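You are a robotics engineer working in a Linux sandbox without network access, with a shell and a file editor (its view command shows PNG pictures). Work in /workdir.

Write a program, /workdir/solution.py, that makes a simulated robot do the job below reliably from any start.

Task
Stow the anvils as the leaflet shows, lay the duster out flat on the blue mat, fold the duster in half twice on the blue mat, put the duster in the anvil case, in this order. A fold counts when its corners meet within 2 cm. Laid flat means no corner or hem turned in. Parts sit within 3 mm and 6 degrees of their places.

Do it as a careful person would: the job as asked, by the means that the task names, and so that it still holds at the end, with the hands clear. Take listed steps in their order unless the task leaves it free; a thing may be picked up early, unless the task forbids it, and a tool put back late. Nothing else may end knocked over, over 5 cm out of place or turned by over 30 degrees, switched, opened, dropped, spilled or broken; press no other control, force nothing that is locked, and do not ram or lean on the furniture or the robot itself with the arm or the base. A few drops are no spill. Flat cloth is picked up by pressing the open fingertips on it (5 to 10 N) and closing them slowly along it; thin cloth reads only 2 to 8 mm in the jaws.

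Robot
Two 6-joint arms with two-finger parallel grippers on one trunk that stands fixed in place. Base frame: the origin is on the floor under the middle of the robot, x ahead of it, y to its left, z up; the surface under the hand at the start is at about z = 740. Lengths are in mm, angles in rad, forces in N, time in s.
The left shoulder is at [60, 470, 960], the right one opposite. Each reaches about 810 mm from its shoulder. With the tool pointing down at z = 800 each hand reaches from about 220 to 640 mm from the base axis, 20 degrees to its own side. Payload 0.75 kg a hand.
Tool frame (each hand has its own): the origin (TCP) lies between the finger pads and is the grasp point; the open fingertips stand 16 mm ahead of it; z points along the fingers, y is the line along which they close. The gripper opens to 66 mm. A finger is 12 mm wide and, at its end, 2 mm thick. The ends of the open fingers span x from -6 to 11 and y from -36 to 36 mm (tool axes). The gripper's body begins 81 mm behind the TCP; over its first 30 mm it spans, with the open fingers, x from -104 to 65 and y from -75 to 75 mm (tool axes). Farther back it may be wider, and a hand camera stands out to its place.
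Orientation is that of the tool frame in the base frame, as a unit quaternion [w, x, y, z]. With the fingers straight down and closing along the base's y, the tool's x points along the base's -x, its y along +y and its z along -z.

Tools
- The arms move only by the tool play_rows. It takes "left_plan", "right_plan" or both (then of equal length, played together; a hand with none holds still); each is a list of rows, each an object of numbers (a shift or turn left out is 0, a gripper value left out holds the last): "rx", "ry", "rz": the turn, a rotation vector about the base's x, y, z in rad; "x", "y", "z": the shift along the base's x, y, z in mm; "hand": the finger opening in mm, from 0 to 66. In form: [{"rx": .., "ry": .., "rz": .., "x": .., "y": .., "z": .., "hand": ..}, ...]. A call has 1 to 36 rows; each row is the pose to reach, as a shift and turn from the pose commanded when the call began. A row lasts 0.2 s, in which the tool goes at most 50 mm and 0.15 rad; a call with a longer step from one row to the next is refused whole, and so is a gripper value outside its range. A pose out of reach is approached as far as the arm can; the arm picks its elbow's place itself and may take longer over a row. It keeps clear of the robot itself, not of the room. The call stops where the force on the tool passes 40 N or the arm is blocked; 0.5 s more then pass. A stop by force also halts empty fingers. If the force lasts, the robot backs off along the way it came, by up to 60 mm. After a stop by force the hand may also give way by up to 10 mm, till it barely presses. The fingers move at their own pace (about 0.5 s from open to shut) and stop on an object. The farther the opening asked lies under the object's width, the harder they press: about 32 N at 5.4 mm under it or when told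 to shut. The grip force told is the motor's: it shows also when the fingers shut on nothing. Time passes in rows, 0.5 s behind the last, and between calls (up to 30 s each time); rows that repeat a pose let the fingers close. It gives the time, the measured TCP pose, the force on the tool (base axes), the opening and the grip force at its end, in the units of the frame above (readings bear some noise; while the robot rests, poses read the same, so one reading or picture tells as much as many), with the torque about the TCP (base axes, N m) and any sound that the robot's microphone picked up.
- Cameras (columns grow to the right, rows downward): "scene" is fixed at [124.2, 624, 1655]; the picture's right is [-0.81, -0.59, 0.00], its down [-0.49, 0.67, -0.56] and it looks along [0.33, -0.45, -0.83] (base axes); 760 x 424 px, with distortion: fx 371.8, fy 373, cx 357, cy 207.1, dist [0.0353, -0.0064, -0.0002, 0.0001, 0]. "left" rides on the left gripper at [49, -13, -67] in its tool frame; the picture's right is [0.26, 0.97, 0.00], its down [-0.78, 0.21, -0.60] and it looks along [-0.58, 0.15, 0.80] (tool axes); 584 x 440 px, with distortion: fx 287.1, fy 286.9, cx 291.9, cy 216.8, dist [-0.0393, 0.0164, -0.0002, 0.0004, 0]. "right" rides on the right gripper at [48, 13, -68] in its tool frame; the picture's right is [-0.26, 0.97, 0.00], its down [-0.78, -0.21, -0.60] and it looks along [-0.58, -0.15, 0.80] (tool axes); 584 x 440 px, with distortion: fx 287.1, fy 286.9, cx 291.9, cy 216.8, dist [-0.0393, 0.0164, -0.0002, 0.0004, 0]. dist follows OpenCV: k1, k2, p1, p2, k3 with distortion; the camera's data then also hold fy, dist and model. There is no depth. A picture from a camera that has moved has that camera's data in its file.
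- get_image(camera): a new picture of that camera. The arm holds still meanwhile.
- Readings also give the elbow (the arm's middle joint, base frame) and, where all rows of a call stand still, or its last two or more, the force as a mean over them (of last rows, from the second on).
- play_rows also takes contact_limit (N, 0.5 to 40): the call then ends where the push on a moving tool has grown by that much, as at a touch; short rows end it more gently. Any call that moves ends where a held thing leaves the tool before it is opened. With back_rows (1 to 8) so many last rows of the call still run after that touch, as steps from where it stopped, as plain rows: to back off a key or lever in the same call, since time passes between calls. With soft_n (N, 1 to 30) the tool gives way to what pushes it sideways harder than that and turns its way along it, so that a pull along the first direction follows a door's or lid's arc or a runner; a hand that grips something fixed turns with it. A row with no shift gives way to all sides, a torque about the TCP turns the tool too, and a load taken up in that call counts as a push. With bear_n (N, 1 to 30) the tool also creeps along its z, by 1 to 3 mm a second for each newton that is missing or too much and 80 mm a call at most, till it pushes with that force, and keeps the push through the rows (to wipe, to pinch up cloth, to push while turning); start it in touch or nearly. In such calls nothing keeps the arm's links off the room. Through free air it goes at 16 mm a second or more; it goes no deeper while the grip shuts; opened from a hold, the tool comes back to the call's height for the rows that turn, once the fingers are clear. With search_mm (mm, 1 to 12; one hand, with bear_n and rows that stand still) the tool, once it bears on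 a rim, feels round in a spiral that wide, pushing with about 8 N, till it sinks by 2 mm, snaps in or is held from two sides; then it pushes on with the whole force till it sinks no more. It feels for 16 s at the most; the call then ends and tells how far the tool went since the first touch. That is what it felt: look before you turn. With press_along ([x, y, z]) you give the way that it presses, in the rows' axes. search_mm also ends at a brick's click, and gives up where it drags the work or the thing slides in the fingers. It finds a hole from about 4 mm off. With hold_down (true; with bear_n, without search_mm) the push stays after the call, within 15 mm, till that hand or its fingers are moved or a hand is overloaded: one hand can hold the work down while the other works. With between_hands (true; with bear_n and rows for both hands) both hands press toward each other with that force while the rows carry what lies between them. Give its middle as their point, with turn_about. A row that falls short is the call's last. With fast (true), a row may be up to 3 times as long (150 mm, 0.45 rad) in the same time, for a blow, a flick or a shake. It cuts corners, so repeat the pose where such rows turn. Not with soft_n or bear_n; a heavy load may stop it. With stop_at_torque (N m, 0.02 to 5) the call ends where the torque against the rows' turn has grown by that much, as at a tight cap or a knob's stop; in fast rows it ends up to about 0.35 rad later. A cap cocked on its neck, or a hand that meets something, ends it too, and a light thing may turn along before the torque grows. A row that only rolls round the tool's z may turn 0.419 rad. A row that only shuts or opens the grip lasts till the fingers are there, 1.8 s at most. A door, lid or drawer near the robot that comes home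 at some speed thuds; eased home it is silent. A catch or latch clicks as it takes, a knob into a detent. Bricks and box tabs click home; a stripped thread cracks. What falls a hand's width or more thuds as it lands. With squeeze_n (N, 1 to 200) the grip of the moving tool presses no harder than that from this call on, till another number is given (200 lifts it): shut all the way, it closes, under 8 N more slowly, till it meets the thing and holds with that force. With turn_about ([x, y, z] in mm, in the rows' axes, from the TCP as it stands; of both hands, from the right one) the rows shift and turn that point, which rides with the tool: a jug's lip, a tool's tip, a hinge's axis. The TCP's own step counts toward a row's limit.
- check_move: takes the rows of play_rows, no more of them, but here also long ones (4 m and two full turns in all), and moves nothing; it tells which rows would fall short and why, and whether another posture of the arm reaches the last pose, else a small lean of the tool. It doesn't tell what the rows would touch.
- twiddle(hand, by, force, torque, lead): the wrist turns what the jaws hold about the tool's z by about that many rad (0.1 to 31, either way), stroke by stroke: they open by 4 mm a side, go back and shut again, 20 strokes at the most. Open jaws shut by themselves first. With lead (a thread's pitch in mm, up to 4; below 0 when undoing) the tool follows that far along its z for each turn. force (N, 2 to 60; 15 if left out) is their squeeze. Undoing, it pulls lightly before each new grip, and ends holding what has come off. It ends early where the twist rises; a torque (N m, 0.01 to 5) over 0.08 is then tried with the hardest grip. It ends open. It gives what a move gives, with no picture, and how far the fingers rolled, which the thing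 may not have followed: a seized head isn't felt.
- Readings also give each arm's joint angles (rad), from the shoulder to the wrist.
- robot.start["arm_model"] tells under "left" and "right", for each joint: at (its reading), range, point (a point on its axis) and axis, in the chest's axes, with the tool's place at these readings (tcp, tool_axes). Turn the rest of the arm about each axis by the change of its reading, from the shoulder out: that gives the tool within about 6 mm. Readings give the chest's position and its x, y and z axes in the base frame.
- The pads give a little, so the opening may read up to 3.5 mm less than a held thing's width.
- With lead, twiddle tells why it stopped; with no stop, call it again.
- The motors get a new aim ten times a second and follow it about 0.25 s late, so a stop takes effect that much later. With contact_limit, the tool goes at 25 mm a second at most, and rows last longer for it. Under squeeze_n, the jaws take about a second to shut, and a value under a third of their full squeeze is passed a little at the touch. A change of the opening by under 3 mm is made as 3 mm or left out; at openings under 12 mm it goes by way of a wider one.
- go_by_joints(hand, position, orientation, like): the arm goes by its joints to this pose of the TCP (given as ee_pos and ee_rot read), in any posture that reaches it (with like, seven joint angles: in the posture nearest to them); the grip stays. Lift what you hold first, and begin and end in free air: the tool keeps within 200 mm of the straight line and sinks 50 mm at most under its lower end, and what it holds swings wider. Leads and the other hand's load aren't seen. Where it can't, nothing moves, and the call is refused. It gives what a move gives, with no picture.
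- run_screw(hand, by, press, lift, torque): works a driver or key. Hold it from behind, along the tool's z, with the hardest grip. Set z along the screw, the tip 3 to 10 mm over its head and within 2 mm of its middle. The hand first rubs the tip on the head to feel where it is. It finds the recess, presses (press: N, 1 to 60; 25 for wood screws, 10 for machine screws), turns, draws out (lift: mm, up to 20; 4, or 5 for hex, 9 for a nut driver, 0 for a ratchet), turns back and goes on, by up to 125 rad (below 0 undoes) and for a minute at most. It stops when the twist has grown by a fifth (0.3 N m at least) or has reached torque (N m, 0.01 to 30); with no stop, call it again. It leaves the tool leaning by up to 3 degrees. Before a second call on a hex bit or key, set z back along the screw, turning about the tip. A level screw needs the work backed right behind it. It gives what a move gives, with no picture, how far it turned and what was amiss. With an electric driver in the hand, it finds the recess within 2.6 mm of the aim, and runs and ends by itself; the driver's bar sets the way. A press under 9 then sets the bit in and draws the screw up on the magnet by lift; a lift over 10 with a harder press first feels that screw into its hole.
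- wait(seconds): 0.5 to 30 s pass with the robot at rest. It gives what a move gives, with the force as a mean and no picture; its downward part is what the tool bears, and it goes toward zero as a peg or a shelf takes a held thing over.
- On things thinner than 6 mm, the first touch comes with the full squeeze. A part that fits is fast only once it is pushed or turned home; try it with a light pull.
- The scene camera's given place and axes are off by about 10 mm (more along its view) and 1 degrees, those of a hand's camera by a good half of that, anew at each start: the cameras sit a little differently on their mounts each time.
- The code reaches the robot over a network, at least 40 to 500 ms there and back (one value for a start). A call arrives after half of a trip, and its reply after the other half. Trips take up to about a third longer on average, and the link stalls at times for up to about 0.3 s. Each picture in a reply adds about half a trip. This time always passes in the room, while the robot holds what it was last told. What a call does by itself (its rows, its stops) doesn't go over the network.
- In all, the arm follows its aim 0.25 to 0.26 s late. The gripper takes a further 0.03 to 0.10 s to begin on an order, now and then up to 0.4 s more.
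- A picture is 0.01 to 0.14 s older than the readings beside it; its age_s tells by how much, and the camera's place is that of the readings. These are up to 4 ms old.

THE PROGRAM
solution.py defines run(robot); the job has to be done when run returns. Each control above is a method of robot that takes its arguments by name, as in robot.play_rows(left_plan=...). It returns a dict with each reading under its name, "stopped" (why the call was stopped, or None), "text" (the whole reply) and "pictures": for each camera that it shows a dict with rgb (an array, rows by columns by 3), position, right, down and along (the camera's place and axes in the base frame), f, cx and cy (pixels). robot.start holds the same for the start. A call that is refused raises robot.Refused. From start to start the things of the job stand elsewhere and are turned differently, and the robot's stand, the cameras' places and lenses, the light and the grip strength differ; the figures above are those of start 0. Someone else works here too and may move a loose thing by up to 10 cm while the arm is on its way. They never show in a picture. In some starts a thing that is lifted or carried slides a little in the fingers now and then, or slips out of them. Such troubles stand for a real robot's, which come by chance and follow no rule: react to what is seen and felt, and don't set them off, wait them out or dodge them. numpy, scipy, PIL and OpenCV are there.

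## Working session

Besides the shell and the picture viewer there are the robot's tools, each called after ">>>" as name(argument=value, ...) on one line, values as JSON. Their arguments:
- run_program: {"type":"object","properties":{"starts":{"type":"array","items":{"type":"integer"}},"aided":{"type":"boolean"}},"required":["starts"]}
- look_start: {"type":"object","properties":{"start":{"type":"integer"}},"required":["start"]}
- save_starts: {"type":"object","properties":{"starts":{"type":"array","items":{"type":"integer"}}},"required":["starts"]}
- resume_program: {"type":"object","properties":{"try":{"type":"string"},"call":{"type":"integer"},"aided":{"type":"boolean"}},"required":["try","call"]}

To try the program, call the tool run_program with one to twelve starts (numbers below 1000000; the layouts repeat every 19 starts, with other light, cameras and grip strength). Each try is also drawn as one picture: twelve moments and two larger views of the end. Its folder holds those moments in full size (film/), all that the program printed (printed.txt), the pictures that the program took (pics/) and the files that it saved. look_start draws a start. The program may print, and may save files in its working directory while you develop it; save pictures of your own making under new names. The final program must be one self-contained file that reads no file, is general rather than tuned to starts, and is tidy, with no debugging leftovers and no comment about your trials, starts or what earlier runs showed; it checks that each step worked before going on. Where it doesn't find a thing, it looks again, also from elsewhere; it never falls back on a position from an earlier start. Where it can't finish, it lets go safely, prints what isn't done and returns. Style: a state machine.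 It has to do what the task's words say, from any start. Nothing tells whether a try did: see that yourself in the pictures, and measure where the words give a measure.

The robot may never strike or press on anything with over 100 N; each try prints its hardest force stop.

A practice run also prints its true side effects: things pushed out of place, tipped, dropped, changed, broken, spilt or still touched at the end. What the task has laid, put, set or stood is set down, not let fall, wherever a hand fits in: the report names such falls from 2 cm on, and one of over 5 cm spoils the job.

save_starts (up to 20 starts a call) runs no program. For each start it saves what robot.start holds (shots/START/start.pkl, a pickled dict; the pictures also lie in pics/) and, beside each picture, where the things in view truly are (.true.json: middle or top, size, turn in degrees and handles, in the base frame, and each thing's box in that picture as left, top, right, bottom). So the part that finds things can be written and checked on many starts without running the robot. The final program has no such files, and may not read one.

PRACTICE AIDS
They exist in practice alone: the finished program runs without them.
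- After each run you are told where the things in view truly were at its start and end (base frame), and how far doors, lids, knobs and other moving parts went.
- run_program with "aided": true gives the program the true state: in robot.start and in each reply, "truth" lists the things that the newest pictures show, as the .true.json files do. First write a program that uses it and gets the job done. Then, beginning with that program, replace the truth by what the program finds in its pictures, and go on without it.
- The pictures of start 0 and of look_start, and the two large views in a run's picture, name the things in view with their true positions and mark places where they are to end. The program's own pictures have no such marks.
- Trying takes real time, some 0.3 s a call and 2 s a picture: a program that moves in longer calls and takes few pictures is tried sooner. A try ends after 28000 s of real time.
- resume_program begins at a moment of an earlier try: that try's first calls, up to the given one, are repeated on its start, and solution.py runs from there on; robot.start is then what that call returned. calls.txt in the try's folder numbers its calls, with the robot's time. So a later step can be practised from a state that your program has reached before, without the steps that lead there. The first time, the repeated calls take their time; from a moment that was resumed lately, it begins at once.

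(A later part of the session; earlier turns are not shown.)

```bash
cd /workdir; cat src/20_view.py src/25_outline.py
```

```text
# ---------------------------------------------------------------- pictures


def sample(image, pixels, mode=cv2.INTER_LINEAR):
    """An image's values at a two-dimensional array of pixels."""
    pixels = np.clip(pixels, -999, 2999).astype(np.float32)
    return cv2.remap(image, pixels[..., 0], pixels[..., 1], mode)


def weights(misses, spread):
    """Least-squares weights that fade for outliers and allow for neighbours that err alike."""
    return 0.25 / spread**2 / (1 + (misses / (1.8 * spread)) ** 2) ** 2


class Edges:
    """Points on a model's edges, with the colour classes on their left and right."""

    def __init__(self):
        self.points = np.zeros((0, 3))
        self.ways = np.zeros((0, 3))
        self.inner = np.zeros(0, np.uint8)
        self.outer = np.zeros(0, np.uint8)

    def add(self, points, ways, inner, outer):
        self.points = np.vstack([self.points, points])
        self.ways = np.vstack([self.ways, np.broadcast_to(ways, points.shape)])
        self.inner = np.r_[self.inner, np.full(len(points), inner, np.uint8)]
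        self.outer = np.r_[self.outer, np.full(len(points), outer, np.uint8)]

    def add_line(self, start, end, inner, outer, step=8.0, margin=4.0):
        start, end = np.asarray(start, float), np.asarray(end, float)
        way = unit(end - start)
        count = int(length(end - start) / step)
        self.add(np.linspace(start + way * margin, end - way * margin, count), way, inner, outer)


class View:
    """An undistorted picture, its colours taken relative to the bench top's, and its camera."""

    def __init__(self, picture, white=None):
        self.focal = np.array([picture["f"], picture.get("fy", picture["f"])])
        self.centre = np.array([picture["cx"], picture["cy"]])
        self.size = np.array(picture["rgb"].shape[1::-1])
        lens = np.vstack([np.c_[np.diag(self.focal), self.centre], [0, 0, 1]])
        maps = cv2.initUndistortRectifyMap(
            lens, np.array(picture.get("dist", np.zeros(5))), None, lens, self.size, cv2.CV_32FC1
        )
        rgb = cv2.remap(picture["rgb"], *maps, cv2.INTER_LINEAR, borderMode=cv2.BORDER_REPLICATE)
        self.place = np.array(picture["position"], float)
        self.axes = turn(turn_of(np.c_[picture["right"], picture["down"], picture["along"]]))
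        self.pixels = np.dstack(np.meshgrid(*map(np.arange, self.size))).astype(float)
        self.fingers = np.zeros(rgb.shape[:2], bool)
        self.tool = None

        sharp = rgb.astype(np.float32) + 4
        soft = cv2.GaussianBlur(sharp, (0, 0), 1.0)
        self.white = self.bench_colour(soft) if white is None else white
        self.colour = sharp / self.white
        soft /= self.white
        self.red = red = np.log(soft[..., 0] / soft[..., 1])
        self.blue = blue = np.log(soft[..., 2] / soft[..., 1])
        self.light = light = soft.max(axis=2)
        self.classes = np.zeros(light.shape, np.uint8)
        for bit, mask in (
            (PALE, (abs(red) < 0.1) & (abs(blue) < 0.16) & (light > 0.45)),
            (BLUE, (red < -0.2) & (blue > 0.26) & (light > 0.35)),
            (WOOD, (red > 0.14) & (blue < -0.12) & (blue > -2.2 * red) & (light > 0.15)),
            (FELT, (red < -0.11) & (blue < 0.15) & (blue > -0.25) & (light > 0.15) & (light < 0.8)),
            (YELLOW, (blue < -0.3) & (blue < -2.4 * red) & (red > -0.1) & (light > 0.35)),
            (DARK, light < 0.36),
            (LIT, light >= 0.36),
        ):
            self.classes[mask] |= bit

    def bench_colour(self, rgb):
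        """The colour of the palest large surface where the bench is."""
        ground = self.ground(self.pixels, BENCH)
        near = (length(ground - at_height(self.place, BENCH)) < 450) & (ground[..., 0] < 700)
        colours = rgb[near] if near.sum() > 5000 else rgb.reshape(-1, 3)
        paleness = colours.min(axis=1)
        return np.median(colours[paleness > 0.8 * np.percentile(paleness, 97)], axis=0)

    def has(self, bits):
        return (self.classes & bits) > 0

    def project(self, points):
        own = (np.asarray(points, float) - self.place) @ self.axes
        pixels = own[..., :2] / np.maximum(own[..., 2:], 1.0) * self.focal + self.centre
        return np.where(own[..., 2:] > 15, pixels, -999.0)

    def ground(self, pixels, z):
        """Where the rays through pixels meet the level z."""
        flat = (np.asarray(pixels, float) - self.centre) / self.focal
        rays = flat @ self.axes[:, :2].T + self.axes[:, 2]
        return self.place + rays * (z - self.place[2]) / np.minimum(rays[..., 2:], -1e-3)

    def shows(self, pixels, margin=4):
        """Which pixels lie in the picture and off the fingers."""
        inside = ((pixels > margin) & (pixels < self.size - 1 - margin)).all(axis=-1)
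        column, row = np.moveaxis(np.clip(pixels, 0, self.size - 1).round().astype(int), -1, 0)
        return inside & ~self.fingers[row, column]

    def slopes(self, points, normals):
        """How far each point's pixel goes along its normal for a shift of the point."""
        own = (points - self.place) @ self.axes
        scaled = normals * self.focal / own[:, 2:]
        return np.c_[scaled, -(scaled * own[:, :2]).sum(axis=1) / own[:, 2]] @ self.axes.T

    def find(self, edges, reach):
        """Seek the edges across their way: which were found, their pixels and their normals."""
        pixels = self.project(edges.points)
        along = unit(self.project(edges.points + edges.ways) - pixels)
        normals = np.c_[-along[:, 1], along[:, 0]]
        steps = np.arange(-reach - 4, reach + 5)
        lines = pixels[:, None] + normals[:, None] * steps[:, None]
        classes = sample(self.classes, lines, cv2.INTER_NEAREST)
        colours = sample(self.colour, lines)

        def beside(values, by):
            return values[:, 4 + by : len(steps) - 4 + by]

        inner = beside(classes, -3) & edges.inner[:, None] > 0
        if reach <= 8:
            shade = beside(colours, -3)[..., 0] < 0.62 * beside(colours, 3)[..., 0]
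            inner |= (edges.inner == 0)[:, None] & shade
        outer = classes & edges.outer[:, None] > 0
        change = unit(beside(colours, 3) - beside(colours, -3))
        steepness = ((beside(colours, 1) - beside(colours, -1)) * change).sum(axis=2)
        fits = inner & beside(outer, 3) & beside(outer, 4) & self.shows(beside(lines, 0))
        steepness[~fits] = 0
        best = steepness.argmax(axis=1)
        each = np.arange(len(best))
        window = colours[each[:, None], best[:, None] + np.arange(1, 8)]
        rise = np.maximum(np.diff((window * change[each, best][:, None]).sum(axis=2)), 0) ** 2
        shift = best - reach + rise @ np.arange(-2.5, 3) / (rise.sum(axis=1) + 1e-9)
        found = steepness[each, best] > 0.02
        return found, (pixels + normals * shift[:, None])[found], normals[found]

    def misses(self, points, pixels, normals):
        """Misses of found edges, their slopes by the points and by the camera's shift and turn."""
        slopes = self.slopes(points, normals)
        misses = ((pixels - self.project(points)) * normals).sum(axis=1)
        return misses, slopes, -np.c_[slopes, np.cross(points - self.place, slopes)]


def finger_edges(gap):
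    """The outline of the fingers as their camera sees it, in the tool frame."""
    edges = Edges()
    for sign in (-1, 1):
        for line in (
            [(-17.0, 4.25, -30.0), (-1.0, 0.0, 16.0)],
            [(-1.0, 0.0, 16.0), (9.0, 0.0, 15.9)],
            [(8.8, 2.0, 16.0), (16.3, 16.9, -20.0)],
        ):
            ends = ((np.array(line) + [0, gap / 2, 0]) * [1, sign, 1])[::-sign]
            edges.add_line(*ends, DARK, LIT, step=1.5, margin=2.0)
    return edges


def finger_mask(view, gap):
    """The pixels that the fingers hide."""
    corners = np.array(
        [(-1, 0, 16), (9, 0, 16), (9, 2, 16), (-1, 2, 16), (-38, 10, -90), (19.5, 23, -35),
         (19.5, 4.7, -35), (-38, 45, -90), (12, 45, -60)], float
    )  # fmt: skip
    place, axes = view.tool
    mask = np.zeros(view.light.shape, np.uint8)
    for sign in (-1, 1):
        pixels = view.project(((corners + [0, gap / 2, 0]) * [1, sign, 1]) @ axes.T + place)
        pixels = pixels[pixels[:, 0] != -999]
        cv2.fillConvexPoly(mask, cv2.convexHull(pixels.round().astype(np.int32)), 1)
    return cv2.dilate(mask, np.ones((9, 9), np.uint8)) > 0


def sides_of(front, back, half):
    corners = [(front, -half), (back, -half), (back, half), (front, half)]
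    return list(zip(corners, corners[1:] + corners[:1]))


def faces(side, eye):
    """Whether a rectangle's side turns its outside to the eye."""
    (x0, y0), (x1, y1) = side
    return (y1 - y0) * (eye[0] - x0) > (x1 - x0) * (eye[1] - y0)


def mat_edges(eye):
    """The mat's outline as seen from the eye, both in the mat's frame."""
    edges = Edges()
    for side in sides_of(-MAT_HALF, MAT_HALF, MAT_HALF):
        z = BENCH if faces(side, eye) else MAT_TOP
        edges.add_line((*side[0], z), (*side[1], z), BLUE, PALE)
    return edges


def case_edges(eye, holes):
    """The outlines of the case, its felt and its empty holes, in the case's frame."""
    edges = Edges()
    tray = sides_of(-CASE_BACK, BLOCK_FRONT, CASE_HALF)
    block = sides_of(BLOCK_FRONT, CASE_BACK, CASE_HALF)
    for sides, top in ((tray[:1] + tray[2:], WALL_TOP), (block[:3], BLOCK_TOP)):
        for side in sides:
            z = BENCH if faces(side, eye) else top
            edges.add_line((*side[0], z), (*side[1], z), WOOD, PALE | BLUE)
    rim = sides_of(CASE_WALL - CASE_BACK, BLOCK_FRONT, CASE_HALF - CASE_WALL)
    felt = sides_of(CASE_WALL - CASE_BACK + 1.3, BLOCK_FRONT - 2.4, CASE_HALF - CASE_WALL - 1.2)
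    for side, low, top in zip(rim, felt, (WALL_TOP, BLOCK_TOP, WALL_TOP, WALL_TOP)):
        side, z = (side, top) if faces(side, eye) else (low, FELT_TOP)
        edges.add_line((*side[0], z), (*side[1], z), FELT, WOOD)
    ring = np.array([toward(angle) for angle in np.arange(20) * np.pi / 10])
    for name in holes:
        centre = (HOLE_X, HOLE_Y[name], BLOCK_TOP - 1)
        edges.add(centre + ring * HOLE_RADIUS, np.cross(UP, ring), 0, WOOD)
    return edges


def locate(views, parts):
    """The rough x, y and yaw of a thing made of coloured boxes, and how well it matches.

    Each part is a colour class, a height and the box's front, back and half width.
    """
    cell = 6.0
    grid = np.dstack(np.meshgrid(np.arange(-600, 600, cell), np.arange(-600, 600, cell), [0.0]))
    best = (0.0, None)
    for yaw in np.arange(-30, 31, 5) * DEG:
        ground = to_base((450, 100, yaw), grid)
        score = (ground[..., 0] > 300) * (1 - 0.15 * abs(yaw))
        for bit, z, front, back, half in parts:
            votes = np.zeros(grid.shape[:2], np.float32)
            for view in views:
                seen = sample(view.classes, view.project(ground + UP * z), cv2.INTER_NEAREST)
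                votes += 1.0 * (seen & bit > 0) - 1.0 * (seen & ((PALE | BLUE | WOOD) & ~bit) > 0)
            box = (round((back - front) / cell), round(2 * half / cell))
            votes = np.roll(cv2.blur(votes, box), -round((front + back) / 2 / cell), axis=1)
            score *= np.maximum(votes, 0) ** (1 / len(parts))
        if score.max() > best[0]:
            best = (score.max(), np.r_[ground.reshape(-1, 3)[score.argmax(), :2], yaw])
    return best[1], best[0]


class Outline:
    """The duster's outline on a level surface, as one picture shows it."""

    def __init__(self, view, z):
        ground = view.ground(view.pixels, z)
        close = (ground[..., 0] > 120) & (ground[..., 0] < 800) & (abs(ground[..., 1] + 150) < 700)
        mask = ndimage.binary_opening(view.has(YELLOW) & close & ~view.fingers)
        loops = cv2.findContours(mask.astype(np.uint8), cv2.RETR_EXTERNAL, cv2.CHAIN_APPROX_NONE)[0]
        sizes = [cv2.contourArea(loop) for loop in loops]
        loops = [loop[:, 0] for loop, size in zip(loops, sizes) if size > max(300, max(sizes) / 5)]
        pixels = np.vstack([np.zeros((0, 2)), *loops])
        self.eye = view.place
        self.points = view.ground(pixels, z)
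        around = [view.shows(pixels + 3 * toward(angle)[:2], 1) for angle in np.arange(4) * np.pi / 2]
        self.seen = np.all(around, axis=0)
        self.area = sum(cv2.contourArea(np.float32(view.ground(loop, z)[:, :2])) for loop in loops)

    def corner(self, angle):
        """The point that lies farthest toward a heading, or None if it may be hidden."""
        if not self.area:
            return None
        out = self.points @ toward(angle)
        tip = out > out.max() - 1.5
        point = self.points[tip].mean(axis=0)
        rounding = 1.0 + length(point - self.eye) / 200
        return point + rounding * toward(angle) if self.seen[tip].all() else None

    def yaw(self):
        box = cv2.minAreaRect(np.float32(self.points[:, :2]))
        return wrap(box[2] * DEG, np.pi / 2)

    def corners(self):
        """The far left, near left, near right and far right corner."""
        return [self.corner(self.yaw() + (45 + 90 * index) * DEG) for index in range(4)]
```

```bash
cd /workdir; cat src/30_arm.py src/40_rig.py
```

```text
# ---------------------------------------------------------------- the arms


class Arm:
    """One arm's kinematics, as read and as it truly is."""

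    JOINTS = [0, 1, 3, 4, 5, 6]
    # From the shoulder to the wrist with the elbow still bent, and from there to the fingertips.
    REACH, HAND = 594.0, 215.7
    # Spread of the errors: joint zeros, tool shift and turn, base shift and turn, two links.
    SPREAD = np.r_[
        0.01, 0.01, 0.01, 0.045, 0.045, 0.05, [1.0] * 3, [0.005] * 3,
        6.0, 4.0, 4.0, 0.006, 0.008, 0.01, 0.8, 0.8,
    ]  # fmt: skip
    # How far each joint gives under gravity (rad per N m), and how far friction makes it trail.
    SAG = np.array([0.0, 2.75, 2.5, 25.0, 8.0, 0.0]) * 1e-3
    DRAG = np.array([3.0, 2.7, 8.0, 3.0, 3.5, 3.0]) * 1e-3
    DRAG_BY_LOAD = np.array([0.0, 1.67, 0.0, 0.0, 0.0, 0.0]) * 1e-3

    def __init__(self, side, start, errors):
        model = start["arm_model"][side]
        chest = np.round(start["chest position"])
        self.side = side
        self.sign = 1 if side == "left" else -1
        self.errors = errors
        self.zero = np.array(model["at"])[self.JOINTS]
        self.limits = np.array(model["range"])[self.JOINTS]
        self.pivots = np.array(model["point"])[self.JOINTS] + chest
        self.axles = unit(np.array(model["axis"])[self.JOINTS])
        self.tcp = np.array(model["tcp"]) + chest
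        self.tool = turn(turn_of(np.array(model["tool_axes"]).T))
        self.shoulder = self.pivots[1]
        self.read(start)
        self.lose_aim()

    def read(self, reply):
        self.joints = np.array(reply[self.side + "_joint angles"])[self.JOINTS]
        self.force = np.array(reply[self.side + "_force"])
        self.gap = reply[self.side + "_finger_gap"]

    def lose_aim(self):
        """Take the measured pose for the commanded one, as the robot does after a stop."""
        self.goal = self.joints.copy()
        self.way = np.zeros(6)
        self.trim = np.zeros(6)
        self.press = 0.0
        self.aim = self.chain(self.joints)[:2]
        self.aim_known = False

    def chain(self, joints):
        """The tool's place and axes and each joint's pivot and axle, without errors."""
        axes, shift, pivots, axles = np.eye(3), np.zeros(3), [], []
        for pivot, axle, angle in zip(self.pivots, self.axles, joints - self.zero):
            pivots.append(axes @ pivot + shift)
            axles.append(axes @ axle)
            axes = axes @ turn(axle * angle)
            shift = pivots[-1] - axes @ pivot
        return axes @ self.tcp + shift, axes @ self.tool, np.array(pivots), np.array(axles)

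    def true_chain(self, joints):
        errors = self.errors
        place, axes, pivots, axles = self.chain(joints + errors[:6])
        links = unit(pivots[[2, 4]] - pivots[[1, 2]])
        place = place + errors[18:20] @ links + axes @ errors[6:9]
        lean = turn(errors[15:18])
        shift = self.shoulder + errors[12:15] - lean @ self.shoulder
        axes = lean @ axes @ turn(errors[9:12])
        return lean @ place + shift, axes, pivots @ lean.T + shift, axles @ lean.T

    def pose(self, joints=None):
        """Where the tool truly is, at the present or at given readings."""
        return self.true_chain(self.joints if joints is None else joints)[:2]

    def tip(self):
        place, axes = self.pose()
        return place + axes @ TIP

    def body(self, joints, gap):
        """The centres and radii of balls that stand for the gripper and the arm."""
        place, axes, pivots, _ = self.true_chain(joints)
        own = [box_points(*box) for box in GRIPPER_BOXES]
        for sign in (-1, 1):
            tip = TIP + (0, sign * gap / 2, 0)
            own += [np.linspace(tip, (x, sign * (gap / 2 + 42), -78), 8) for x in (-36, 15)]
        gripper = np.vstack(own) @ axes.T + place
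        links = np.linspace(pivots[[1, 2]], pivots[[2, 4]], 12).reshape(-1, 3)[6:]
        return np.vstack([gripper, links]), np.repeat([0.0, 36.0], [len(gripper), len(links)])

    def error_slopes(self, point):
        """How each error shifts a point that rides on the tool, and turns the tool."""
        place, axes, pivots, axles = self.true_chain(self.joints)

        def about(ways, centre):
            return np.c_[np.cross(ways, point - centre), ways]

        def along(ways):
            return np.c_[ways, np.zeros_like(ways)]

        links = unit(pivots[[2, 4]] - pivots[[1, 2]])
        return np.vstack(
            [about(axles, pivots), along(axes.T), about(axes.T, place), along(np.eye(3)),
             about(np.eye(3), self.shoulder), along(links)]
        ).T  # fmt: skip

    def bearing(self, point):
        return heading(np.asarray(point)[:2] - self.shoulder[:2])

    def distance(self, point):
        return length(np.asarray(point)[:2] - self.shoulder[:2])

    def spare(self, point, axes):
        """How much reach is left with the fingertips at a point; a low wrist reaches less far."""
        wrist = point - self.HAND * axes[:, 2] - self.shoulder - self.errors[12:15]
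        return self.REACH + 0.36 * min(wrist[2], 0) - length(wrist)

    def tip_pose(self, point, axes):
        """The tool's pose with its fingertips at a point, leaning out as far as the reach needs."""
        swing = unit(np.cross(axes[:, 2], point - self.shoulder))
        leans = np.linspace(0, 54 * DEG, 10)
        spares = [self.spare(point, turn(swing * lean) @ axes) for lean in leans]
        axes = turn(swing * np.interp(0, np.maximum.accumulate(spares), leans)) @ axes
        return point + UP * 5 * abs(axes[2, 0]) - axes @ TIP, axes

    def solve(self, place, axes, seed=None):
        """The readings at which the tool truly has this pose, or None if it is out of reach."""
        if seed is None:
            swing = self.bearing(place)
            roll = wrap(heading(np.cross(axes[:, 1], UP)) - swing)
            sign = self.axles[0, 2]
            seed = [sign * swing, 0.4, 1.5, 0.0, 1.1, -sign * roll]
        joints = np.array(seed, float)
        for _ in range(40):
            here, now, pivots, axles = self.true_chain(joints)
            miss = np.r_[place - here, 250 * turn_of(axes @ now.T)]
            if length(miss) < 0.03:
                return joints
            slopes = np.c_[np.cross(axles, here - pivots), 250 * axles]
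            step = np.linalg.solve(slopes @ slopes.T + 20 * np.eye(6), slopes @ miss)
            joints += step * min(1.0, 0.35 / abs(step).max())
            joints = np.clip(joints, self.limits[:, 0] + 0.03, self.limits[:, 1] - 0.03)
        return None

    @staticmethod
    def at_ease(joints):
        """Whether a posture keeps clear of the stretched elbow and the straight wrist."""
        return joints is not None and joints[2] > 0.55 and joints[4] > 0.25 and abs(joints[3]) < 2.2

    def gravity(self, joints, support=0.0):
        """The torque on each joint, in N m, of the arm's weight and a support under the tips."""
        place, axes, pivots, axles = self.chain(joints)
        centres = np.array(
            [pivots[1], 0.3 * pivots[1] + 0.7 * pivots[2], pivots[2:4].mean(axis=0),
             pivots[3:5].mean(axis=0), pivots[4:6].mean(axis=0), place - axes @ [12, 0, 105]]
        )  # fmt: skip
        pull = -9.81e-3 * np.array([0.0, 0.8, 0.33, 0.41, 0.12, 0.6])
        levers = np.array([pull[j:] @ (centres[j:] - pivots[j]) for j in range(6)])
        levers += 1e-3 * support * (place + axes @ TIP - pivots)
        return (np.cross(levers, UP) * axles).sum(axis=1)

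    def command(self, joints):
        """Make these readings the goal; the pose to command leads it by sag and friction."""
        self.way = np.clip(self.way + (joints - self.goal) / 0.001, -1, 1)
        self.goal = joints
        load = self.gravity(joints, self.press)
        lead = (self.DRAG + self.DRAG_BY_LOAD * abs(load)) * self.way - self.SAG * load
        return self.chain(joints + lead + self.trim)[:2]


class Calibration:
    """Learns the arms' errors and the places of mat and case from the edges in each picture."""

    def __init__(self, start):
        size = len(Arm.SPREAD)
        self.state = np.zeros(2 * size + 6)
        self.part = {"left": slice(0, size), "right": slice(size, 2 * size)}
        self.part.update(mat=slice(2 * size, 2 * size + 3), case=slice(2 * size + 3, None))
        self.spread = np.diag(np.r_[Arm.SPREAD, Arm.SPREAD, np.ones(6)] ** 2)
        self.arms = {side: Arm(side, start, self.state[self.part[side]]) for side in SIDES}
        self.mat = self.state[self.part["mat"]]
        self.case = self.state[self.part["case"]]
        self.empty_holes = list(HOLE_Y)
        self.mounts = {}

    def set_place(self, name, place):
        """Begin anew with a rough place of the mat or the case."""
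        part = self.part[name]
        self.state[part] = place
        self.spread[part, :] = self.spread[:, part] = 0
        self.spread[part, part] = np.diag([20.0, 20.0, 0.06]) ** 2

    def fit_mount(self, side, view):
        """Find how the camera sits on its gripper, from the open fingers in its picture."""
        arm = self.arms[side]
        tcp, axes = arm.chain(arm.joints)[:2]
        told = view.place, view.axes
        place = view.place = axes.T @ (view.place - tcp)
        axes = view.axes = axes.T @ view.axes
        prior = np.diag(np.r_[[5.0] * 3, [0.007] * 3] ** -2.0)
        edges = finger_edges(arm.gap)
        for reach, spread in ((60, 20), (25, 6), (10, 2), (4, 0.8), (3, 0.5)):
            found, pixels, normals = view.find(edges, reach)
            for _ in range(5):
                misses, _, slopes = view.misses(edges.points[found], pixels, normals)
                weighted = slopes.T * weights(misses, spread)
                off = np.r_[view.place - place, turn_of(view.axes @ axes.T)]
                step = np.linalg.solve(weighted @ slopes + prior, weighted @ misses - prior @ off)
                view.place, view.axes = view.place + step[:3], turn(step[3:]) @ view.axes
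        share = (abs(misses) < 0.7).sum() / len(found)
        if side not in self.mounts or share > self.mounts[side][2]:
            self.mounts[side] = (view.place, view.axes, share)
        view.place, view.axes = told

    def set_camera(self, side, view, slack=np.zeros(6)):
        """Give a view its camera's and its tool's true pose."""
        offset, mount, _ = self.mounts[side]
        place, axes = self.arms[side].pose()
        view.place = place + axes @ offset + slack[:3]
        axes = turn(slack[3:]) @ axes
        view.axes = axes @ mount
        view.tool = (view.place - axes @ offset, axes)

    def landmarks(self, view):
        """The edges of mat and case in the base frame, by the name of the thing."""
        for name, place in (("mat", self.mat), ("case", self.case)):
            eye = to_own(place, view.place)
            edges = mat_edges(eye) if name == "mat" else case_edges(eye, self.empty_holes)
            own = edges.points
            edges.points, edges.ways = to_base(place, own), to_base((0, 0, place[2]), edges.ways)
            yield name, own, edges

    def update(self, side, view):
        """Fit the state to a picture, coarse to fine; returns how many edge points match."""
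        arm, size = self.arms[side], len(self.state)
        self.set_camera(side, view)
        view.fingers |= finger_mask(view, arm.gap)
        before = np.r_[self.state, np.zeros(6)]
        spread = np.diag(np.r_[np.zeros(size), [0.5] * 3, [0.0015] * 3] ** 2)
        spread[:size, :size] = self.spread
        spread[self.part[side], self.part[side]] += np.diag(0.01 * Arm.SPREAD) ** 2
        prior = np.linalg.inv(spread)
        slack = np.zeros(6)
        for reach, blur in ((50, 14), (25, 5), (8, 2), (4, 0.8), (3, 0.6)):
            matches = []
            for name, own, edges in self.landmarks(view):
                found, pixels, normals = view.find(edges, reach)
                matches.append((self.part[name], own[found], pixels, normals))
            for _ in range(4):
                rows, misses = [], []
                by_errors = arm.error_slopes(view.place)
                for part, own, pixels, normals in matches:
                    place = self.state[part]
                    points = to_base(place, own)
                    miss, by_point, by_camera = view.misses(points, pixels, normals)
                    row = np.zeros((len(miss), size))
                    row[:, self.part[side]] = by_camera @ by_errors
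                    swing = np.cross(points - at_height(place, 0), by_point)[:, 2]
                    row[:, part] = np.c_[by_point[:, :2], swing]
                    rows.append(np.c_[row, by_camera])
                    misses.append(miss)
                rows, misses = np.vstack(rows), np.concatenate(misses)
                weighted = rows.T * weights(misses, blur)
                sureness = weighted @ rows + prior
                off = np.r_[self.state, slack] - before
                step = np.linalg.solve(sureness, weighted @ misses - prior @ off)
                self.state += step[:size]
                slack += step[size:]
                self.set_camera(side, view, slack)
        matched = int((abs(misses) < 1.0).sum())
        if matched >= 25:
            self.spread = np.linalg.inv(sureness)[:size, :size]
        else:
            self.state[:] = before[:size]
            self.set_camera(side, view)
        return matched


class Rig:
    """Moves the hands to true poses and takes calibrated pictures."""

    def __init__(self, robot):
        self.robot = robot
        self.calibration = Calibration(robot.start)
        self.arms = self.calibration.arms
        self.white = {}

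    def picture(self, camera):
        view = View(self.robot.get_image(camera=camera)["pictures"][camera], self.white.get(camera))
        self.white[camera] = view.white
        return view

    def look(self, arm):
        view = self.picture(arm.side)
        view.matched = self.calibration.update(arm.side, view)
        return view

    def take(self, reply):
        for arm in self.arms.values():
            arm.read(reply)
        return reply

    def wait(self, seconds):
        self.take(self.robot.wait(seconds=seconds))

    def play(self, paths, gaps=None, **options):
        """Play equally long lists of joint readings, by arm; returns whether they ran through."""
        steps, last = [], {arm: arm.aim for arm in paths}
        for index, readings in enumerate(zip(*paths.values())):
            aims = {arm: arm.command(joints) for arm, joints in zip(paths, readings)}
            parts = 1 + int(max(rows_between(last[arm], aims[arm], 48, 0.145) for arm in paths))
            for share in np.arange(1, parts + 1) / parts:
                poses = {arm: between(last[arm], aims[arm], share) for arm in paths}
                steps.append((poses, gaps[index] if np.ndim(gaps) else gaps))
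            last = aims
        for first in range(0, len(steps), 36):
            plans = {arm.side + "_plan": [] for arm in paths}
            for poses, gap in steps[first : first + 36]:
                for arm, (place, axes) in poses.items():
                    change = np.r_[place - arm.aim[0], turn_of(axes @ arm.aim[1].T)]
                    row = dict(zip(("x", "y", "z", "rx", "ry", "rz"), change.tolist()))
                    if gap is not None:
                        row["hand"] = float(gap)
                    plans[arm.side + "_plan"].append(row)
            reply = self.take(self.robot.play_rows(**plans, **options))
            if reply["stopped"] or "out of reach" in reply["text"]:
                for arm in paths:
                    arm.lose_aim()
                return False
            for arm in paths:
                arm.aim = poses[arm]
        return True

    @staticmethod
    def shares(rows):
        """How much of a move is done after each row: steady, then easing to a stop."""
        steps = np.r_[np.ones(max(0, int(np.ceil(rows - 1.0)))), 0.65, 0.3, 0.1]
        return np.cumsum(steps) / steps.sum()

    def swing(self, goals, gap=None):
        """Go to joint readings, by arm, with all joints turning evenly."""
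        rows = 0.0
        for arm, joints in goals.items():
            poses = [arm.pose(stage) for stage in np.linspace(arm.goal, joints, 9)]
            rows = max(rows, *(8 * rows_between(*pair, 38, 0.12) for pair in zip(poses, poses[1:])))
        shares = np.r_[0.3 / max(rows, 1.0) * 0.6, self.shares(rows)]
        paths = {arm: arm.goal + np.outer(shares, goals[arm] - arm.goal) for arm in goals}
        return self.play(paths, gap)

    def clearance(self, plan):
        """How near the arms come to each other on a list of swings, at each of their stages."""
        now, gaps = {arm: arm.goal for arm in self.arms.values()}, []
        for goals in plan:
            for stage in zip(*(np.linspace(now[arm], goals.get(arm, now[arm]), 12) for arm in now)):
                (left, radii), (right, others) = (arm.body(at, 50) for arm, at in zip(now, stage))
                gaps.append((cdist(left, right) - radii[:, None] - others).min())
            now.update(goals)
        return gaps

    def rest(self, arm):
        """The readings at which an arm is out of the other's way."""
        point = np.array([320.0, 300 * arm.sign, 1030.0])
        return arm.solve(*arm.tip_pose(point, tool_axes(-0.6 * arm.sign)))

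    def go(self, goals, gap=None):
        """Swing to readings, by arm, in an order that keeps the arms clear of each other."""
        plans = [[goals]]
        for aside in (False, True):
            for first, second in (self.arms.values(), reversed(self.arms.values())):
                turns = [{arm: goals[arm]} for arm in (first, second) if arm in goals]
                plans.append([{second: self.rest(second)}] * aside + turns)
        for plan in plans:
            gaps = self.clearance(plan)
            if gaps[-1] > 8 and min(gaps) > min(30, gaps[0] - 4, gaps[-1] - 4):
                break
        else:
            raise GiveUp("the arms are in each other's way")
        for step in plan:
            self.swing(step, gap)
        for arm, joints in goals.items():
            if not arm.aim_known:
                self.take_aim(arm, joints)

    def line(self, goals, gap=None, step=20.0, **options):
        """Go straight to true poses, by arm, by at most step a row."""
        starts = {arm: arm.pose(arm.goal) for arm in goals}
        shares = self.shares(max(rows_between(starts[arm], goals[arm], step, 0.08) for arm in goals))
        poses = {arm: [between(starts[arm], goals[arm], share) for share in shares] for arm in goals}
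        return self.follow(poses, gap, **options)

    def follow(self, poses, gaps=None, **options):
        """Play equally long lists of true poses, by arm."""
        paths = {}
        for arm in poses:
            path = [arm.goal]
            for pose in poses[arm]:
                path.append(arm.solve(*pose, seed=path[-1]))
                if path[-1] is None:
                    raise GiveUp(f"a pose is out of the {arm.side} arm's reach")
            paths[arm] = path[1:]
        return self.play(paths, gaps, **options)

    def settle(self, goals, within=1.5, tries=2):
        """Work off what the joints still lack of true poses close by."""
        for _ in range(tries):
            paths = {}
            for arm, (place, axes) in goals.items():
                joints = arm.solve(place, axes, seed=arm.goal)
                if joints is None or length(arm.pose()[0] - place) < within:
                    continue
                arm.trim += 0.6 * np.clip(arm.goal - arm.joints, -0.02, 0.02)
                lack = joints - arm.joints
                arm.way = np.where(abs(lack) > 0.001, np.sign(lack), arm.way)
                arm.goal = joints
                paths[arm] = [joints]
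            if not paths or not self.play(paths):
                break

    def grip(self, arms, gaps, **options):
        """Move only the fingers, one opening a row."""
        return self.play({arm: [arm.goal] * len(gaps) for arm in arms}, gaps, **options)

    def take_aim(self, arm, joints):
        """Go to readings in free air by an absolute command, so that the command is known."""
        arm.trim[:] = 0
        place, axes = arm.command(joints)
        reply = self.robot.go_by_joints(
            hand=arm.side,
            position=place.tolist(),
            orientation=np.roll(Rotation.from_matrix(axes).as_quat(), 1).tolist(),
            like=np.insert(joints, 2, 0.0).tolist(),
        )
        arm.aim, arm.aim_known = (place, axes), True
        if self.take(reply)["stopped"]:
            arm.lose_aim()
```

```bash
cd /workdir; cat dev/setup.py dev/c0.py dev/c2.py dev/e11.py dev/rec.py
```

```text
def setup(robot):
    rig = Rig(robot); cal = rig.calibration
    views = []
    for c in ('left', 'right', 'scene'):
        v = View(robot.start['pictures'][c]); rig.white[c] = v.white; views.append(v)
        if c != 'scene': cal.fit_mount(c, v)
    mat, s1 = locate(views, [(BLUE, MAT_TOP, -MAT_HALF, MAT_HALF, MAT_HALF)])
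    case, s2 = locate(views, [(FELT, FELT_TOP, -130, 56, 95), (WOOD, BLOCK_TOP, BLOCK_FRONT, CASE_BACK, CASE_HALF)])
    note('rough', mat * [1, 1, 57], s1, case * [1, 1, 57], s2, [m[2] for m in cal.mounts.values()])
    cal.set_place('mat', mat); cal.set_place('case', case)
    for c, v in zip(SIDES, views): note(c, cal.update(c, v), cal.mat * [1, 1, 57], cal.case * [1, 1, 57])
    return rig

import os
def begin(robot, resume=None):
    """dev: fresh start or resume from a saved calibration"""
    global rig, cal, L, R, TM
    if resume:
        rig = Rig(type('X', (), {'start': resume['start']})); rig.robot = robot; cal = rig.calibration
        cal.state[:] = resume['state']; cal.spread = resume['spread']; cal.mounts = resume['mounts']; rig.white = resume['white']; cal.empty_holes = resume['holes']
        rig.wait(0.5)
        for s, d in resume['arms'].items():
            for k, v in d.items(): setattr(rig.arms[s], k, v)
        robot.keep(resume['start']); robot.keep(robot.last); robot.extra.update(start=resume['start'], white=resume['white'])
        L, R = rig.arms['left'], rig.arms['right']
    else:
        rig = setup(robot); cal = rig.calibration
        L, R = rig.arms['left'], rig.arms['right']
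        for arm in (L, R):
            rig.take_aim(arm, arm.solve(np.array([330, cal.mat[1] * 0.5 + 230 * np.sign(arm.shoulder[1]), 1100.]), tool_axes(-0.4 * np.sign(arm.shoulder[1]), -0.2))); rig.look(arm)
        for arm in (L, R):
            home = arm.goal; sg = np.sign(arm.shoulder[1])
            p = np.array([450, cal.mat[1] * 0.3 + 120 * sg, 920.])
            rig.swing({arm: arm.solve(p, tool_axes(-0.1 * sg, 0.15))}); rig.look(arm)
            rig.swing({arm: home})
    TM = np.array([*robot.things['blue mat']['top'][:2], 0])
def mine(p): return to_base(cal.mat, np.array(p, float) - TM)
def duster(tag=''):
    t = REC.things['duster']; C = mine(t['own_corners'])
    note('[%d]' % REC.n(), tag, 'duster', C.round().astype(int).tolist(), t['top_z'], t['lies_open'], 'gaps', L.gap, R.gap, )
    return C
def corners(): return mine(REC.things['duster']['own_corners'])
SIDE = 283.0
def flat(v): return unit(np.asarray(v, float) * [1, 1, 0])
def sg(a): return np.sign(a.shoulder[1])
def go(H, gap=None):
    J = {a: a.solve(*a.tip_pose(*h)) for a, h in H.items()}
    for a in J:
        if J[a] is None: raise GiveUp(f'reach {a.side} {H[a][0]}')
    rig.go(J, gap)
def park(arms): rig.go({a: rig.rest(a) for a in arms}, OPEN)
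def survey(a, y, x=325, z=1055, need=range(4)):
    C = [None] * 4
    for dx, dy in ((0, 0), (0, 45), (0, -40), (-40, 0)):
        go({a: (np.array([x + dx, y + dy * sg(a), z], float), tool_axes(-0.26 * sg(a), -0.06))}, OPEN)
        C = [new if old is None else old for old, new in zip(C, Outline(rig.look(a), MAT_TOP + 1).corners())]
        if all(C[i] is not None for i in need): return C
    raise GiveUp('corner')
def moved(H, d): return {a: (p + np.array(d, float), ax) for a, (p, ax) in H.items()}
def carry(H, *stages, step=20, gap=None):
    stages = (H,) + stages
    s = np.cumsum([0] + [max(rows_between(u[a], v[a], step, 0.09) for a in H) + 1e-6 for u, v in zip(stages, stages[1:])])
    poses = {a: [] for a in H}
    for t in rig.shares(s[-1]) * s[-1]:
        k = min(np.searchsorted(s, t), len(s) - 1)
        for a in H: poses[a].append(a.tip_pose(*between(stages[k - 1][a], stages[k][a], (t - s[k - 1]) / (s[k] - s[k - 1]))))
    rig.follow(poses, gap)
    return stages[-1]
def level(a, p, n, lam=0, tilt=0, face=None):
    b = a.bearing(p); f = b if face is None else face; yaw = f + wrap(heading(n) + np.pi / 2 - f, np.pi)
    for t, dev in [(t, 0) for t in range(tilt, 25)] + [(24, d) for d in np.linspace(0, 1, 21)] + [(t, 1) for t in range(25, 46)]:
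        axes = turn(UP * dev * (b - yaw)) @ turn(np.cross(n, UP) * lam * DEG) @ tool_axes(yaw, t * DEG)
        if a.spare(p, axes) > 0: break
    return p, axes
def yaw_of(axes): return heading(np.cross(axes[:, 1], UP))
def touch(H, press=5, z0=2):
    P = lambda a, z: a.tip_pose(H[a][0] + UP * z, H[a][1])
    for a in H: a.press = 2
    rig.line({a: P(a, z0) for a in H}, step=10)
    for k in range(5):
        weak = [a for a in H if a.force[2] - 3.5 < press - 1]
        if not weak: break
        for a in weak: a.press += press - (a.force[2] - 3.5)
        rig.follow({a: [P(a, z0 - k - 1)] for a in weak})
def pinch(H):
    touch(H); T = {a: (a.tip(), a.force[2]) for a in H}
    ok = rig.grip(H, [0, 0])
    for a in H: a.press = 0; note('   pinch', a.side, 'tilt %.0f' % np.degrees(np.arccos(-H[a][1][2, 2])), 'z %.1f' % (T[a][0] - H[a][0])[2], 'f', T[a][1], 'slid %.0f' % length(a.tip() - T[a][0]), 'f', a.force[2], 'GAP', a.gap)
    return [a for a in H if a.gap < 0.8 or not ok]
def hem_grip(a, corner, n, e, opening, outside, side, lam, **k):
    p = corner + n * (opening / 2 - outside) + e * side; p[2] = MAT_TOP - 2 * (p[1] < cal.mat[1] - 200) + opening / 2 * lam * DEG
    return level(a, p, n, lam, **k)
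def grab(G, opening=40, outside=6, side=13, lam=2.5):
    """G: arm -> [corner, n, e]"""
    H = {}; todo = list(G)
    for k in range(3):
        for a in todo: H[a] = hem_grip(a, *G[a], opening, outside, side, lam)
        go(moved({a: H[a] for a in todo}, UP * 60), opening)
        for a in todo:
            c = Outline(rig.look(a), MAT_TOP + 1).corner(heading(-G[a][1] - G[a][2])); C = corners(); t = C[length(C - G[a][0]).argmin()]
            if c is None or length((c - t)[:2]) > 4: note('   look', REC.n(), a.side, G[a][0] - t, None if c is None else c - t)
            if c is not None and length(c - G[a][0]) < 30: G[a][0] = c
            H[a] = hem_grip(a, *G[a], opening, outside, side, lam)
        todo = pinch({a: H[a] for a in todo})
        if not todo: return H
        opening += 8; F = {a: H[a] for a in todo}; carry(F, moved(F, UP * 8)); carry(moved(F, UP * 8), moved(F, UP * 50), gap=opening)
    raise GiveUp('pinch')
def rel(tag, H, n):
    C = corners(); out = []
    for a, i in H.items(): d = C[i] - a.tip(); out.append(np.array([d @ n, d @ np.cross(UP, n), d[2]]).round())
    note('   ', tag, 'corner from tip', *out)
def lay_out(c):
    park([L]); B, A = survey(R, cal.mat[1] - 200, 270, need=(0, 1))[:2]; duster('start')
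    e = flat(B - A); H = grab({R: [A, np.cross(e, UP), e]}, side=VAR['dside'])
    p = np.array([300, max(A[1] + 30, -85), MAT_TOP + 26]) + (VAR['dside'] - 5, -25, 0)
    H = carry(H, moved(H, (-5, 10, 22)), {R: (p, tool_axes((heading(e) - 0.3) / 2))})
    rig.grip(H, [56]); carry(H, moved(H, UP * 60))
    B, A = survey(R, p[1] - 60, 290, need=(0, 1))[:2]; duster('dragged')
    e = flat(B - A); n = np.cross(e, UP)
    H = grab({L: [A, n, e], R: [B, n, -e]}, side=VAR['side']); rel('held', {L: 3, R: 2}, n)
    w = SIDE / 2 - VAR['side']; rot = wrap(-np.pi / 2 - heading(e))
    ax = {a: tool_axes(yaw_of(H[a][1]) + rot) for a in H}
    def both(x, z, w=w): return {a: (np.array([x, c + sg(a) * w, MAT_TOP + z]), ax[a]) for a in H}
    m = (H[L][0] + H[R][0]) / 2; stages = [moved(H, UP * 40)]
    for s, z in ((0, 220), (0.25, 285), (0.5, 290), (0.75, 290)):
        p = at_height(m + (np.array([270, c, 0]) - m) * s, MAT_TOP + z)
        stages.append({a: (p - sg(a) * w * toward(heading(e) + rot * s), turn(UP * rot * (s - 1)) @ ax[a]) for a in H})
    H = carry(H, *stages, both(264, 290))
    H = carry(H, both(264, 260), both(290, 215), both(400, 125), both(504, 50), both(548, 22))
    rig.grip(H, [56]); carry(H, moved(H, UP * 60))
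def overview(tag, c):
    a, b = (L, R) if c > 0 else (R, L)
    park([b]); o = survey(a, c + 10 * sg(a)); duster(tag); return o
def fold_once(c):
    FL, NL, NR, FR = overview('released', c)
    ey = flat(FL - FR); n = np.cross(UP, ey); idx = {L: 3, R: 2}; low = {L: 0, R: 1}
    def miss(tag): C = corners(); note('   ', tag, 'miss', *[(C[idx[a]] - C[low[a]]).round() for a in idx])
    H0 = H = grab({L: [FL, n, -ey], R: [FR, n, ey]}, side=VAR['side']); 
    w = SIDE / 2 - VAR['side']; T = {L: NL, R: NR}
    def arc(s, z, d=0):
        ey = flat(T[L] - T[R]); mid = (T[L] + T[R]) / 2 + np.cross(ey, UP) * (42 - d)
        return {a: (at_height(H0[a][0] + (mid + sg(a) * w * ey - H0[a][0]) * s, MAT_TOP + z), tool_axes(heading(-sg(a) * ey))) for a in H0}
    H = carry(H, moved(H, UP * 25 + n * 22), arc(0.45, 66), arc(0.75, 66))
    for a in H:
        p = Outline(rig.look(a), MAT_TOP + 1).corner(sg(a) * 135 * DEG)
        if p is None: note('   no corner', REC.n())
        T[a] = corners()[low[a]] if p is None else p
    H = carry(H, arc(1, 20)); rel('down', idx, n)
    rig.grip(H, [30]); miss('open')
    H = carry(H, arc(1, 9, 10), arc(1, 9, 54), arc(1, 70, 50), step=12); miss('swept')
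def fold_twice(c):
    FL, NL, NR, FR = overview('fold 1', c)
    near, far, S, M, S2, M2 = (R, L, NL, FL, NR, FR) if c < 0 else (L, R, NR, FR, NL, FL)
    ids = [0, 3, 2, 1] if c < 0 else [1, 2, 3, 0]
    n = flat(S2 + M2 - S - M); e = np.cross(n, UP) * sg(near); o, out, lam = VAR['two']
    H = {near: hem_grip(near, S, n, e, o, out, 16, lam, tilt=20, face=0), far: hem_grip(far, M, n, -e, o, out, 12, lam, tilt=-8, face=0)}
    go({near: moved(H, UP * 50)[near]}, o); go({far: moved(H, (50, 60 * sg(far), 110))[far]}, o); go({far: moved(H, UP * 50)[far]})
    pinch(H); H0 = H; H = carry(H, moved(H, UP * 40)); rel('held bottom', {near: ids[0]}, n); rel('held top', {near: ids[1]}, n); rig.look(near); rig.look(far); note(REC.n(), near.gap, far.gap)
    tow = (S2[1] * sg(near) - 72); d = tow - 95
    H = carry(H, moved(H0, UP * 150 - n * d), moved(H0, UP * 95 - n * (tow - 125)), moved(H0, UP * 70 - n * (tow - 200))); duster('mid'); T = {}
    for a, way in ((near, n - e), (far, n + e)):
        T[a] = Outline(rig.look(a), MAT_TOP + 2).corner(heading(way)); note('   corner', REC.n(), T[a])
    if T[near] is None: T[near] = corners()[ids[3]]
    def at(z, d):
        p = at_height(T[near] + 16 * e + (d - 38) * n, MAT_TOP + z)
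        return moved(H0, p - H0[near][0])
    def miss(tag): C = corners()[ids]; note('   ', tag, 'miss', *(C[:3] - C[3]).round())
    H = carry(H, at(28, 0)); miss('down')
    rig.grip(H, [30]); miss('open')
    H = carry(H, at(15, 10), at(15, 64), at(70, 64), step=12); miss('swept')
    go({far: moved(H, (30, 100 * sg(far), 70))[far]}, OPEN); park([far]); survey(near, 0, 320, 900, ()); duster('fold 2')
def main(robot):
    global VAR
    begin(robot); yc = cal.mat[1]; c = np.sign(yc) * max(abs(yc) - 41, 48); k = int(robot.things['duster']['centre'][0])
    VAR = dict(dside=60, side=18, two=(50, 6, 4.5)); note(VAR)
    lay_out(c); fold_once(c); fold_twice(c)


import pickle, time, traceback
np.set_printoptions(suppress=True, linewidth=200, precision=1)
TRACE = open('trace.txt', 'w')
def note(*a): print(*a, file=TRACE, flush=True)
class Recorder:
    def __init__(s, robot):
        s._r = robot; s.start = robot.start; s.Refused = robot.Refused; s.last = robot.start
        s.log = [('start', s.pack(robot.start), {})]; s.extra = {}; s.things = {}; s.keep(robot.start)
    def keep(s, r):
        for t in r.get('truth') or []: s.things[t['name']] = t
    def pack(s, r):
        r = dict(r)
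        r['pictures'] = {c: {**p, 'rgb': cv2.imencode('.png', p['rgb'])[1]} for c, p in r.get('pictures', {}).items()}
        return r
    def __getattr__(s, name):
        def call(**kw):
            r = getattr(s._r, name)(**kw); s.last = r; s.keep(r)
            s.log.append((name, s.pack(r), kw))
            odd = [l for l in r['text'].split('\n') if not l.startswith(('left_', 'right_', 'chest', 'clock', 'taken', 'stops so far')) and 'joints allow' not in l]
            if odd or r['stopped']: note('  [%d]' % (len(s.log) - 1), name, r['stopped'] or odd)
            if 'other arm' in r['text']: raise GiveUp('arms meet')
            return r
        return call
    def n(s): return len(s.log) - 1
    def save(s):
        pickle.dump(s.log, open('log.pkl', 'wb')); pickle.dump(s.extra, open('extra.pkl', 'wb'))
REC = None
_update = Calibration.update
def _update2(self, side, view, *a, **k):
    m = _update(self, side, view, *a, **k)
    REC.extra[REC.n()] = dict(side=side, place=view.place, axes=view.axes, tool=view.tool, white=view.white, gap=self.arms[side].gap, matched=m,
                              state=self.state.copy(), spread=self.spread.copy(), mounts=dict(self.mounts), joints=self.arms[side].joints.copy(), holes=list(self.empty_holes),
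                              arms={s: dict(aim=a.aim, goal=a.goal.copy(), way=a.way.copy(), trim=a.trim.copy(), aim_known=a.aim_known) for s, a in self.arms.items()})
    return m
Calibration.update = _update2
def run(robot):
    global REC
    REC = Recorder(robot); t = time.time()
    try: main(REC)
    except Exception: note(traceback.format_exc()); print(traceback.format_exc()[-40:])
    finally: REC.save()
def _box(x, y, z): return np.array(np.meshgrid(*[np.linspace(*v, 1 + int(np.ceil((v[1] - v[0]) / 14))) for v in (x, y, z)])).reshape(3, -1).T
def body(arm, q, gap):
    p, ax, pv, al = arm.true_chain(q); cy = -13 if arm.side == 'left' else 13
    own = [_box((-35, 35), (-52, 52), (-135, -78)), _box((-104, -35), (-22, 22), (-135, -96)), _box((33, 65), (cy - 16, cy + 16), (-92, -60)), _box((-30, 30), (-30, 30), (-215, -135))]
    own += [np.linspace((4, s * gap / 2, 16), (x, s * (gap / 2 + 42), -78), 8) for s in (-1, 1) for x in (-36, 15)]
    P = np.vstack(own) @ ax.T + p; F = np.vstack([np.linspace(pv[2], pv[4], 14), np.linspace(pv[1], pv[2], 8)[3:]])
    return np.vstack([P, F]), np.r_[np.zeros(len(P)), np.full(len(F), 36)]
def boxdist(P, lo, hi): return length(np.maximum(0, np.maximum(np.array(lo) - P, P - np.array(hi))))
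def clearance(cal, Q, gaps):
    from scipy.spatial.distance import cdist
    B = {s: body(a, Q[s], gaps[s]) for s, a in cal.arms.items()}
    out = {'arms': (cdist(B['left'][0], B['right'][0]) - B['left'][1][:, None] - B['right'][1]).min()}
    for s, (P, r) in B.items():
        out[s + ' platform'] = (boxdist(P, (-300, -700, 0), (200, 700, 830)) - r).min(); O = to_own(cal.case, P)
        out[s + ' case'] = min((boxdist(O, lo, hi) - r).min() for lo, hi in (((-138, -104, 0), (-130, 104, 776)), ((-138, -104, 0), (138, -96, 776)), ((-138, 96, 0), (138, 104, 776)), ((58, -104, 0), (138, 104, 780)), ((82, -92, 0), (118, 95, 812))))
        out[s + ' leaflet'] = (705 + 0.3 * (P[:, 2] - 740) - P[:, 0] - r).min()
    return out
_play = Rig.play
def _play2(self, paths, gaps=None, **k):
    worst = {}; n = len(next(iter(paths.values())))
    for i in range(n):
        Q = {s: paths[a][i] if a in paths else a.joints for s, a in self.arms.items()}
        G = {s: max(a.gap, np.max(gaps)) if a in paths and gaps is not None else a.gap for s, a in self.arms.items()}
        for key, v in clearance(self.calibration, Q, G).items(): worst[key] = min(v, worst.get(key, 999))
    bad = {key: round(v) for key, v in worst.items() if v < 10}
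    if bad and bad != getattr(self, 'bad', 0): note('  [%d] CLOSE' % (REC.n() + 1), bad)
    self.bad = bad
    return _play(self, paths, gaps, **k)
Rig.play = _play2
```

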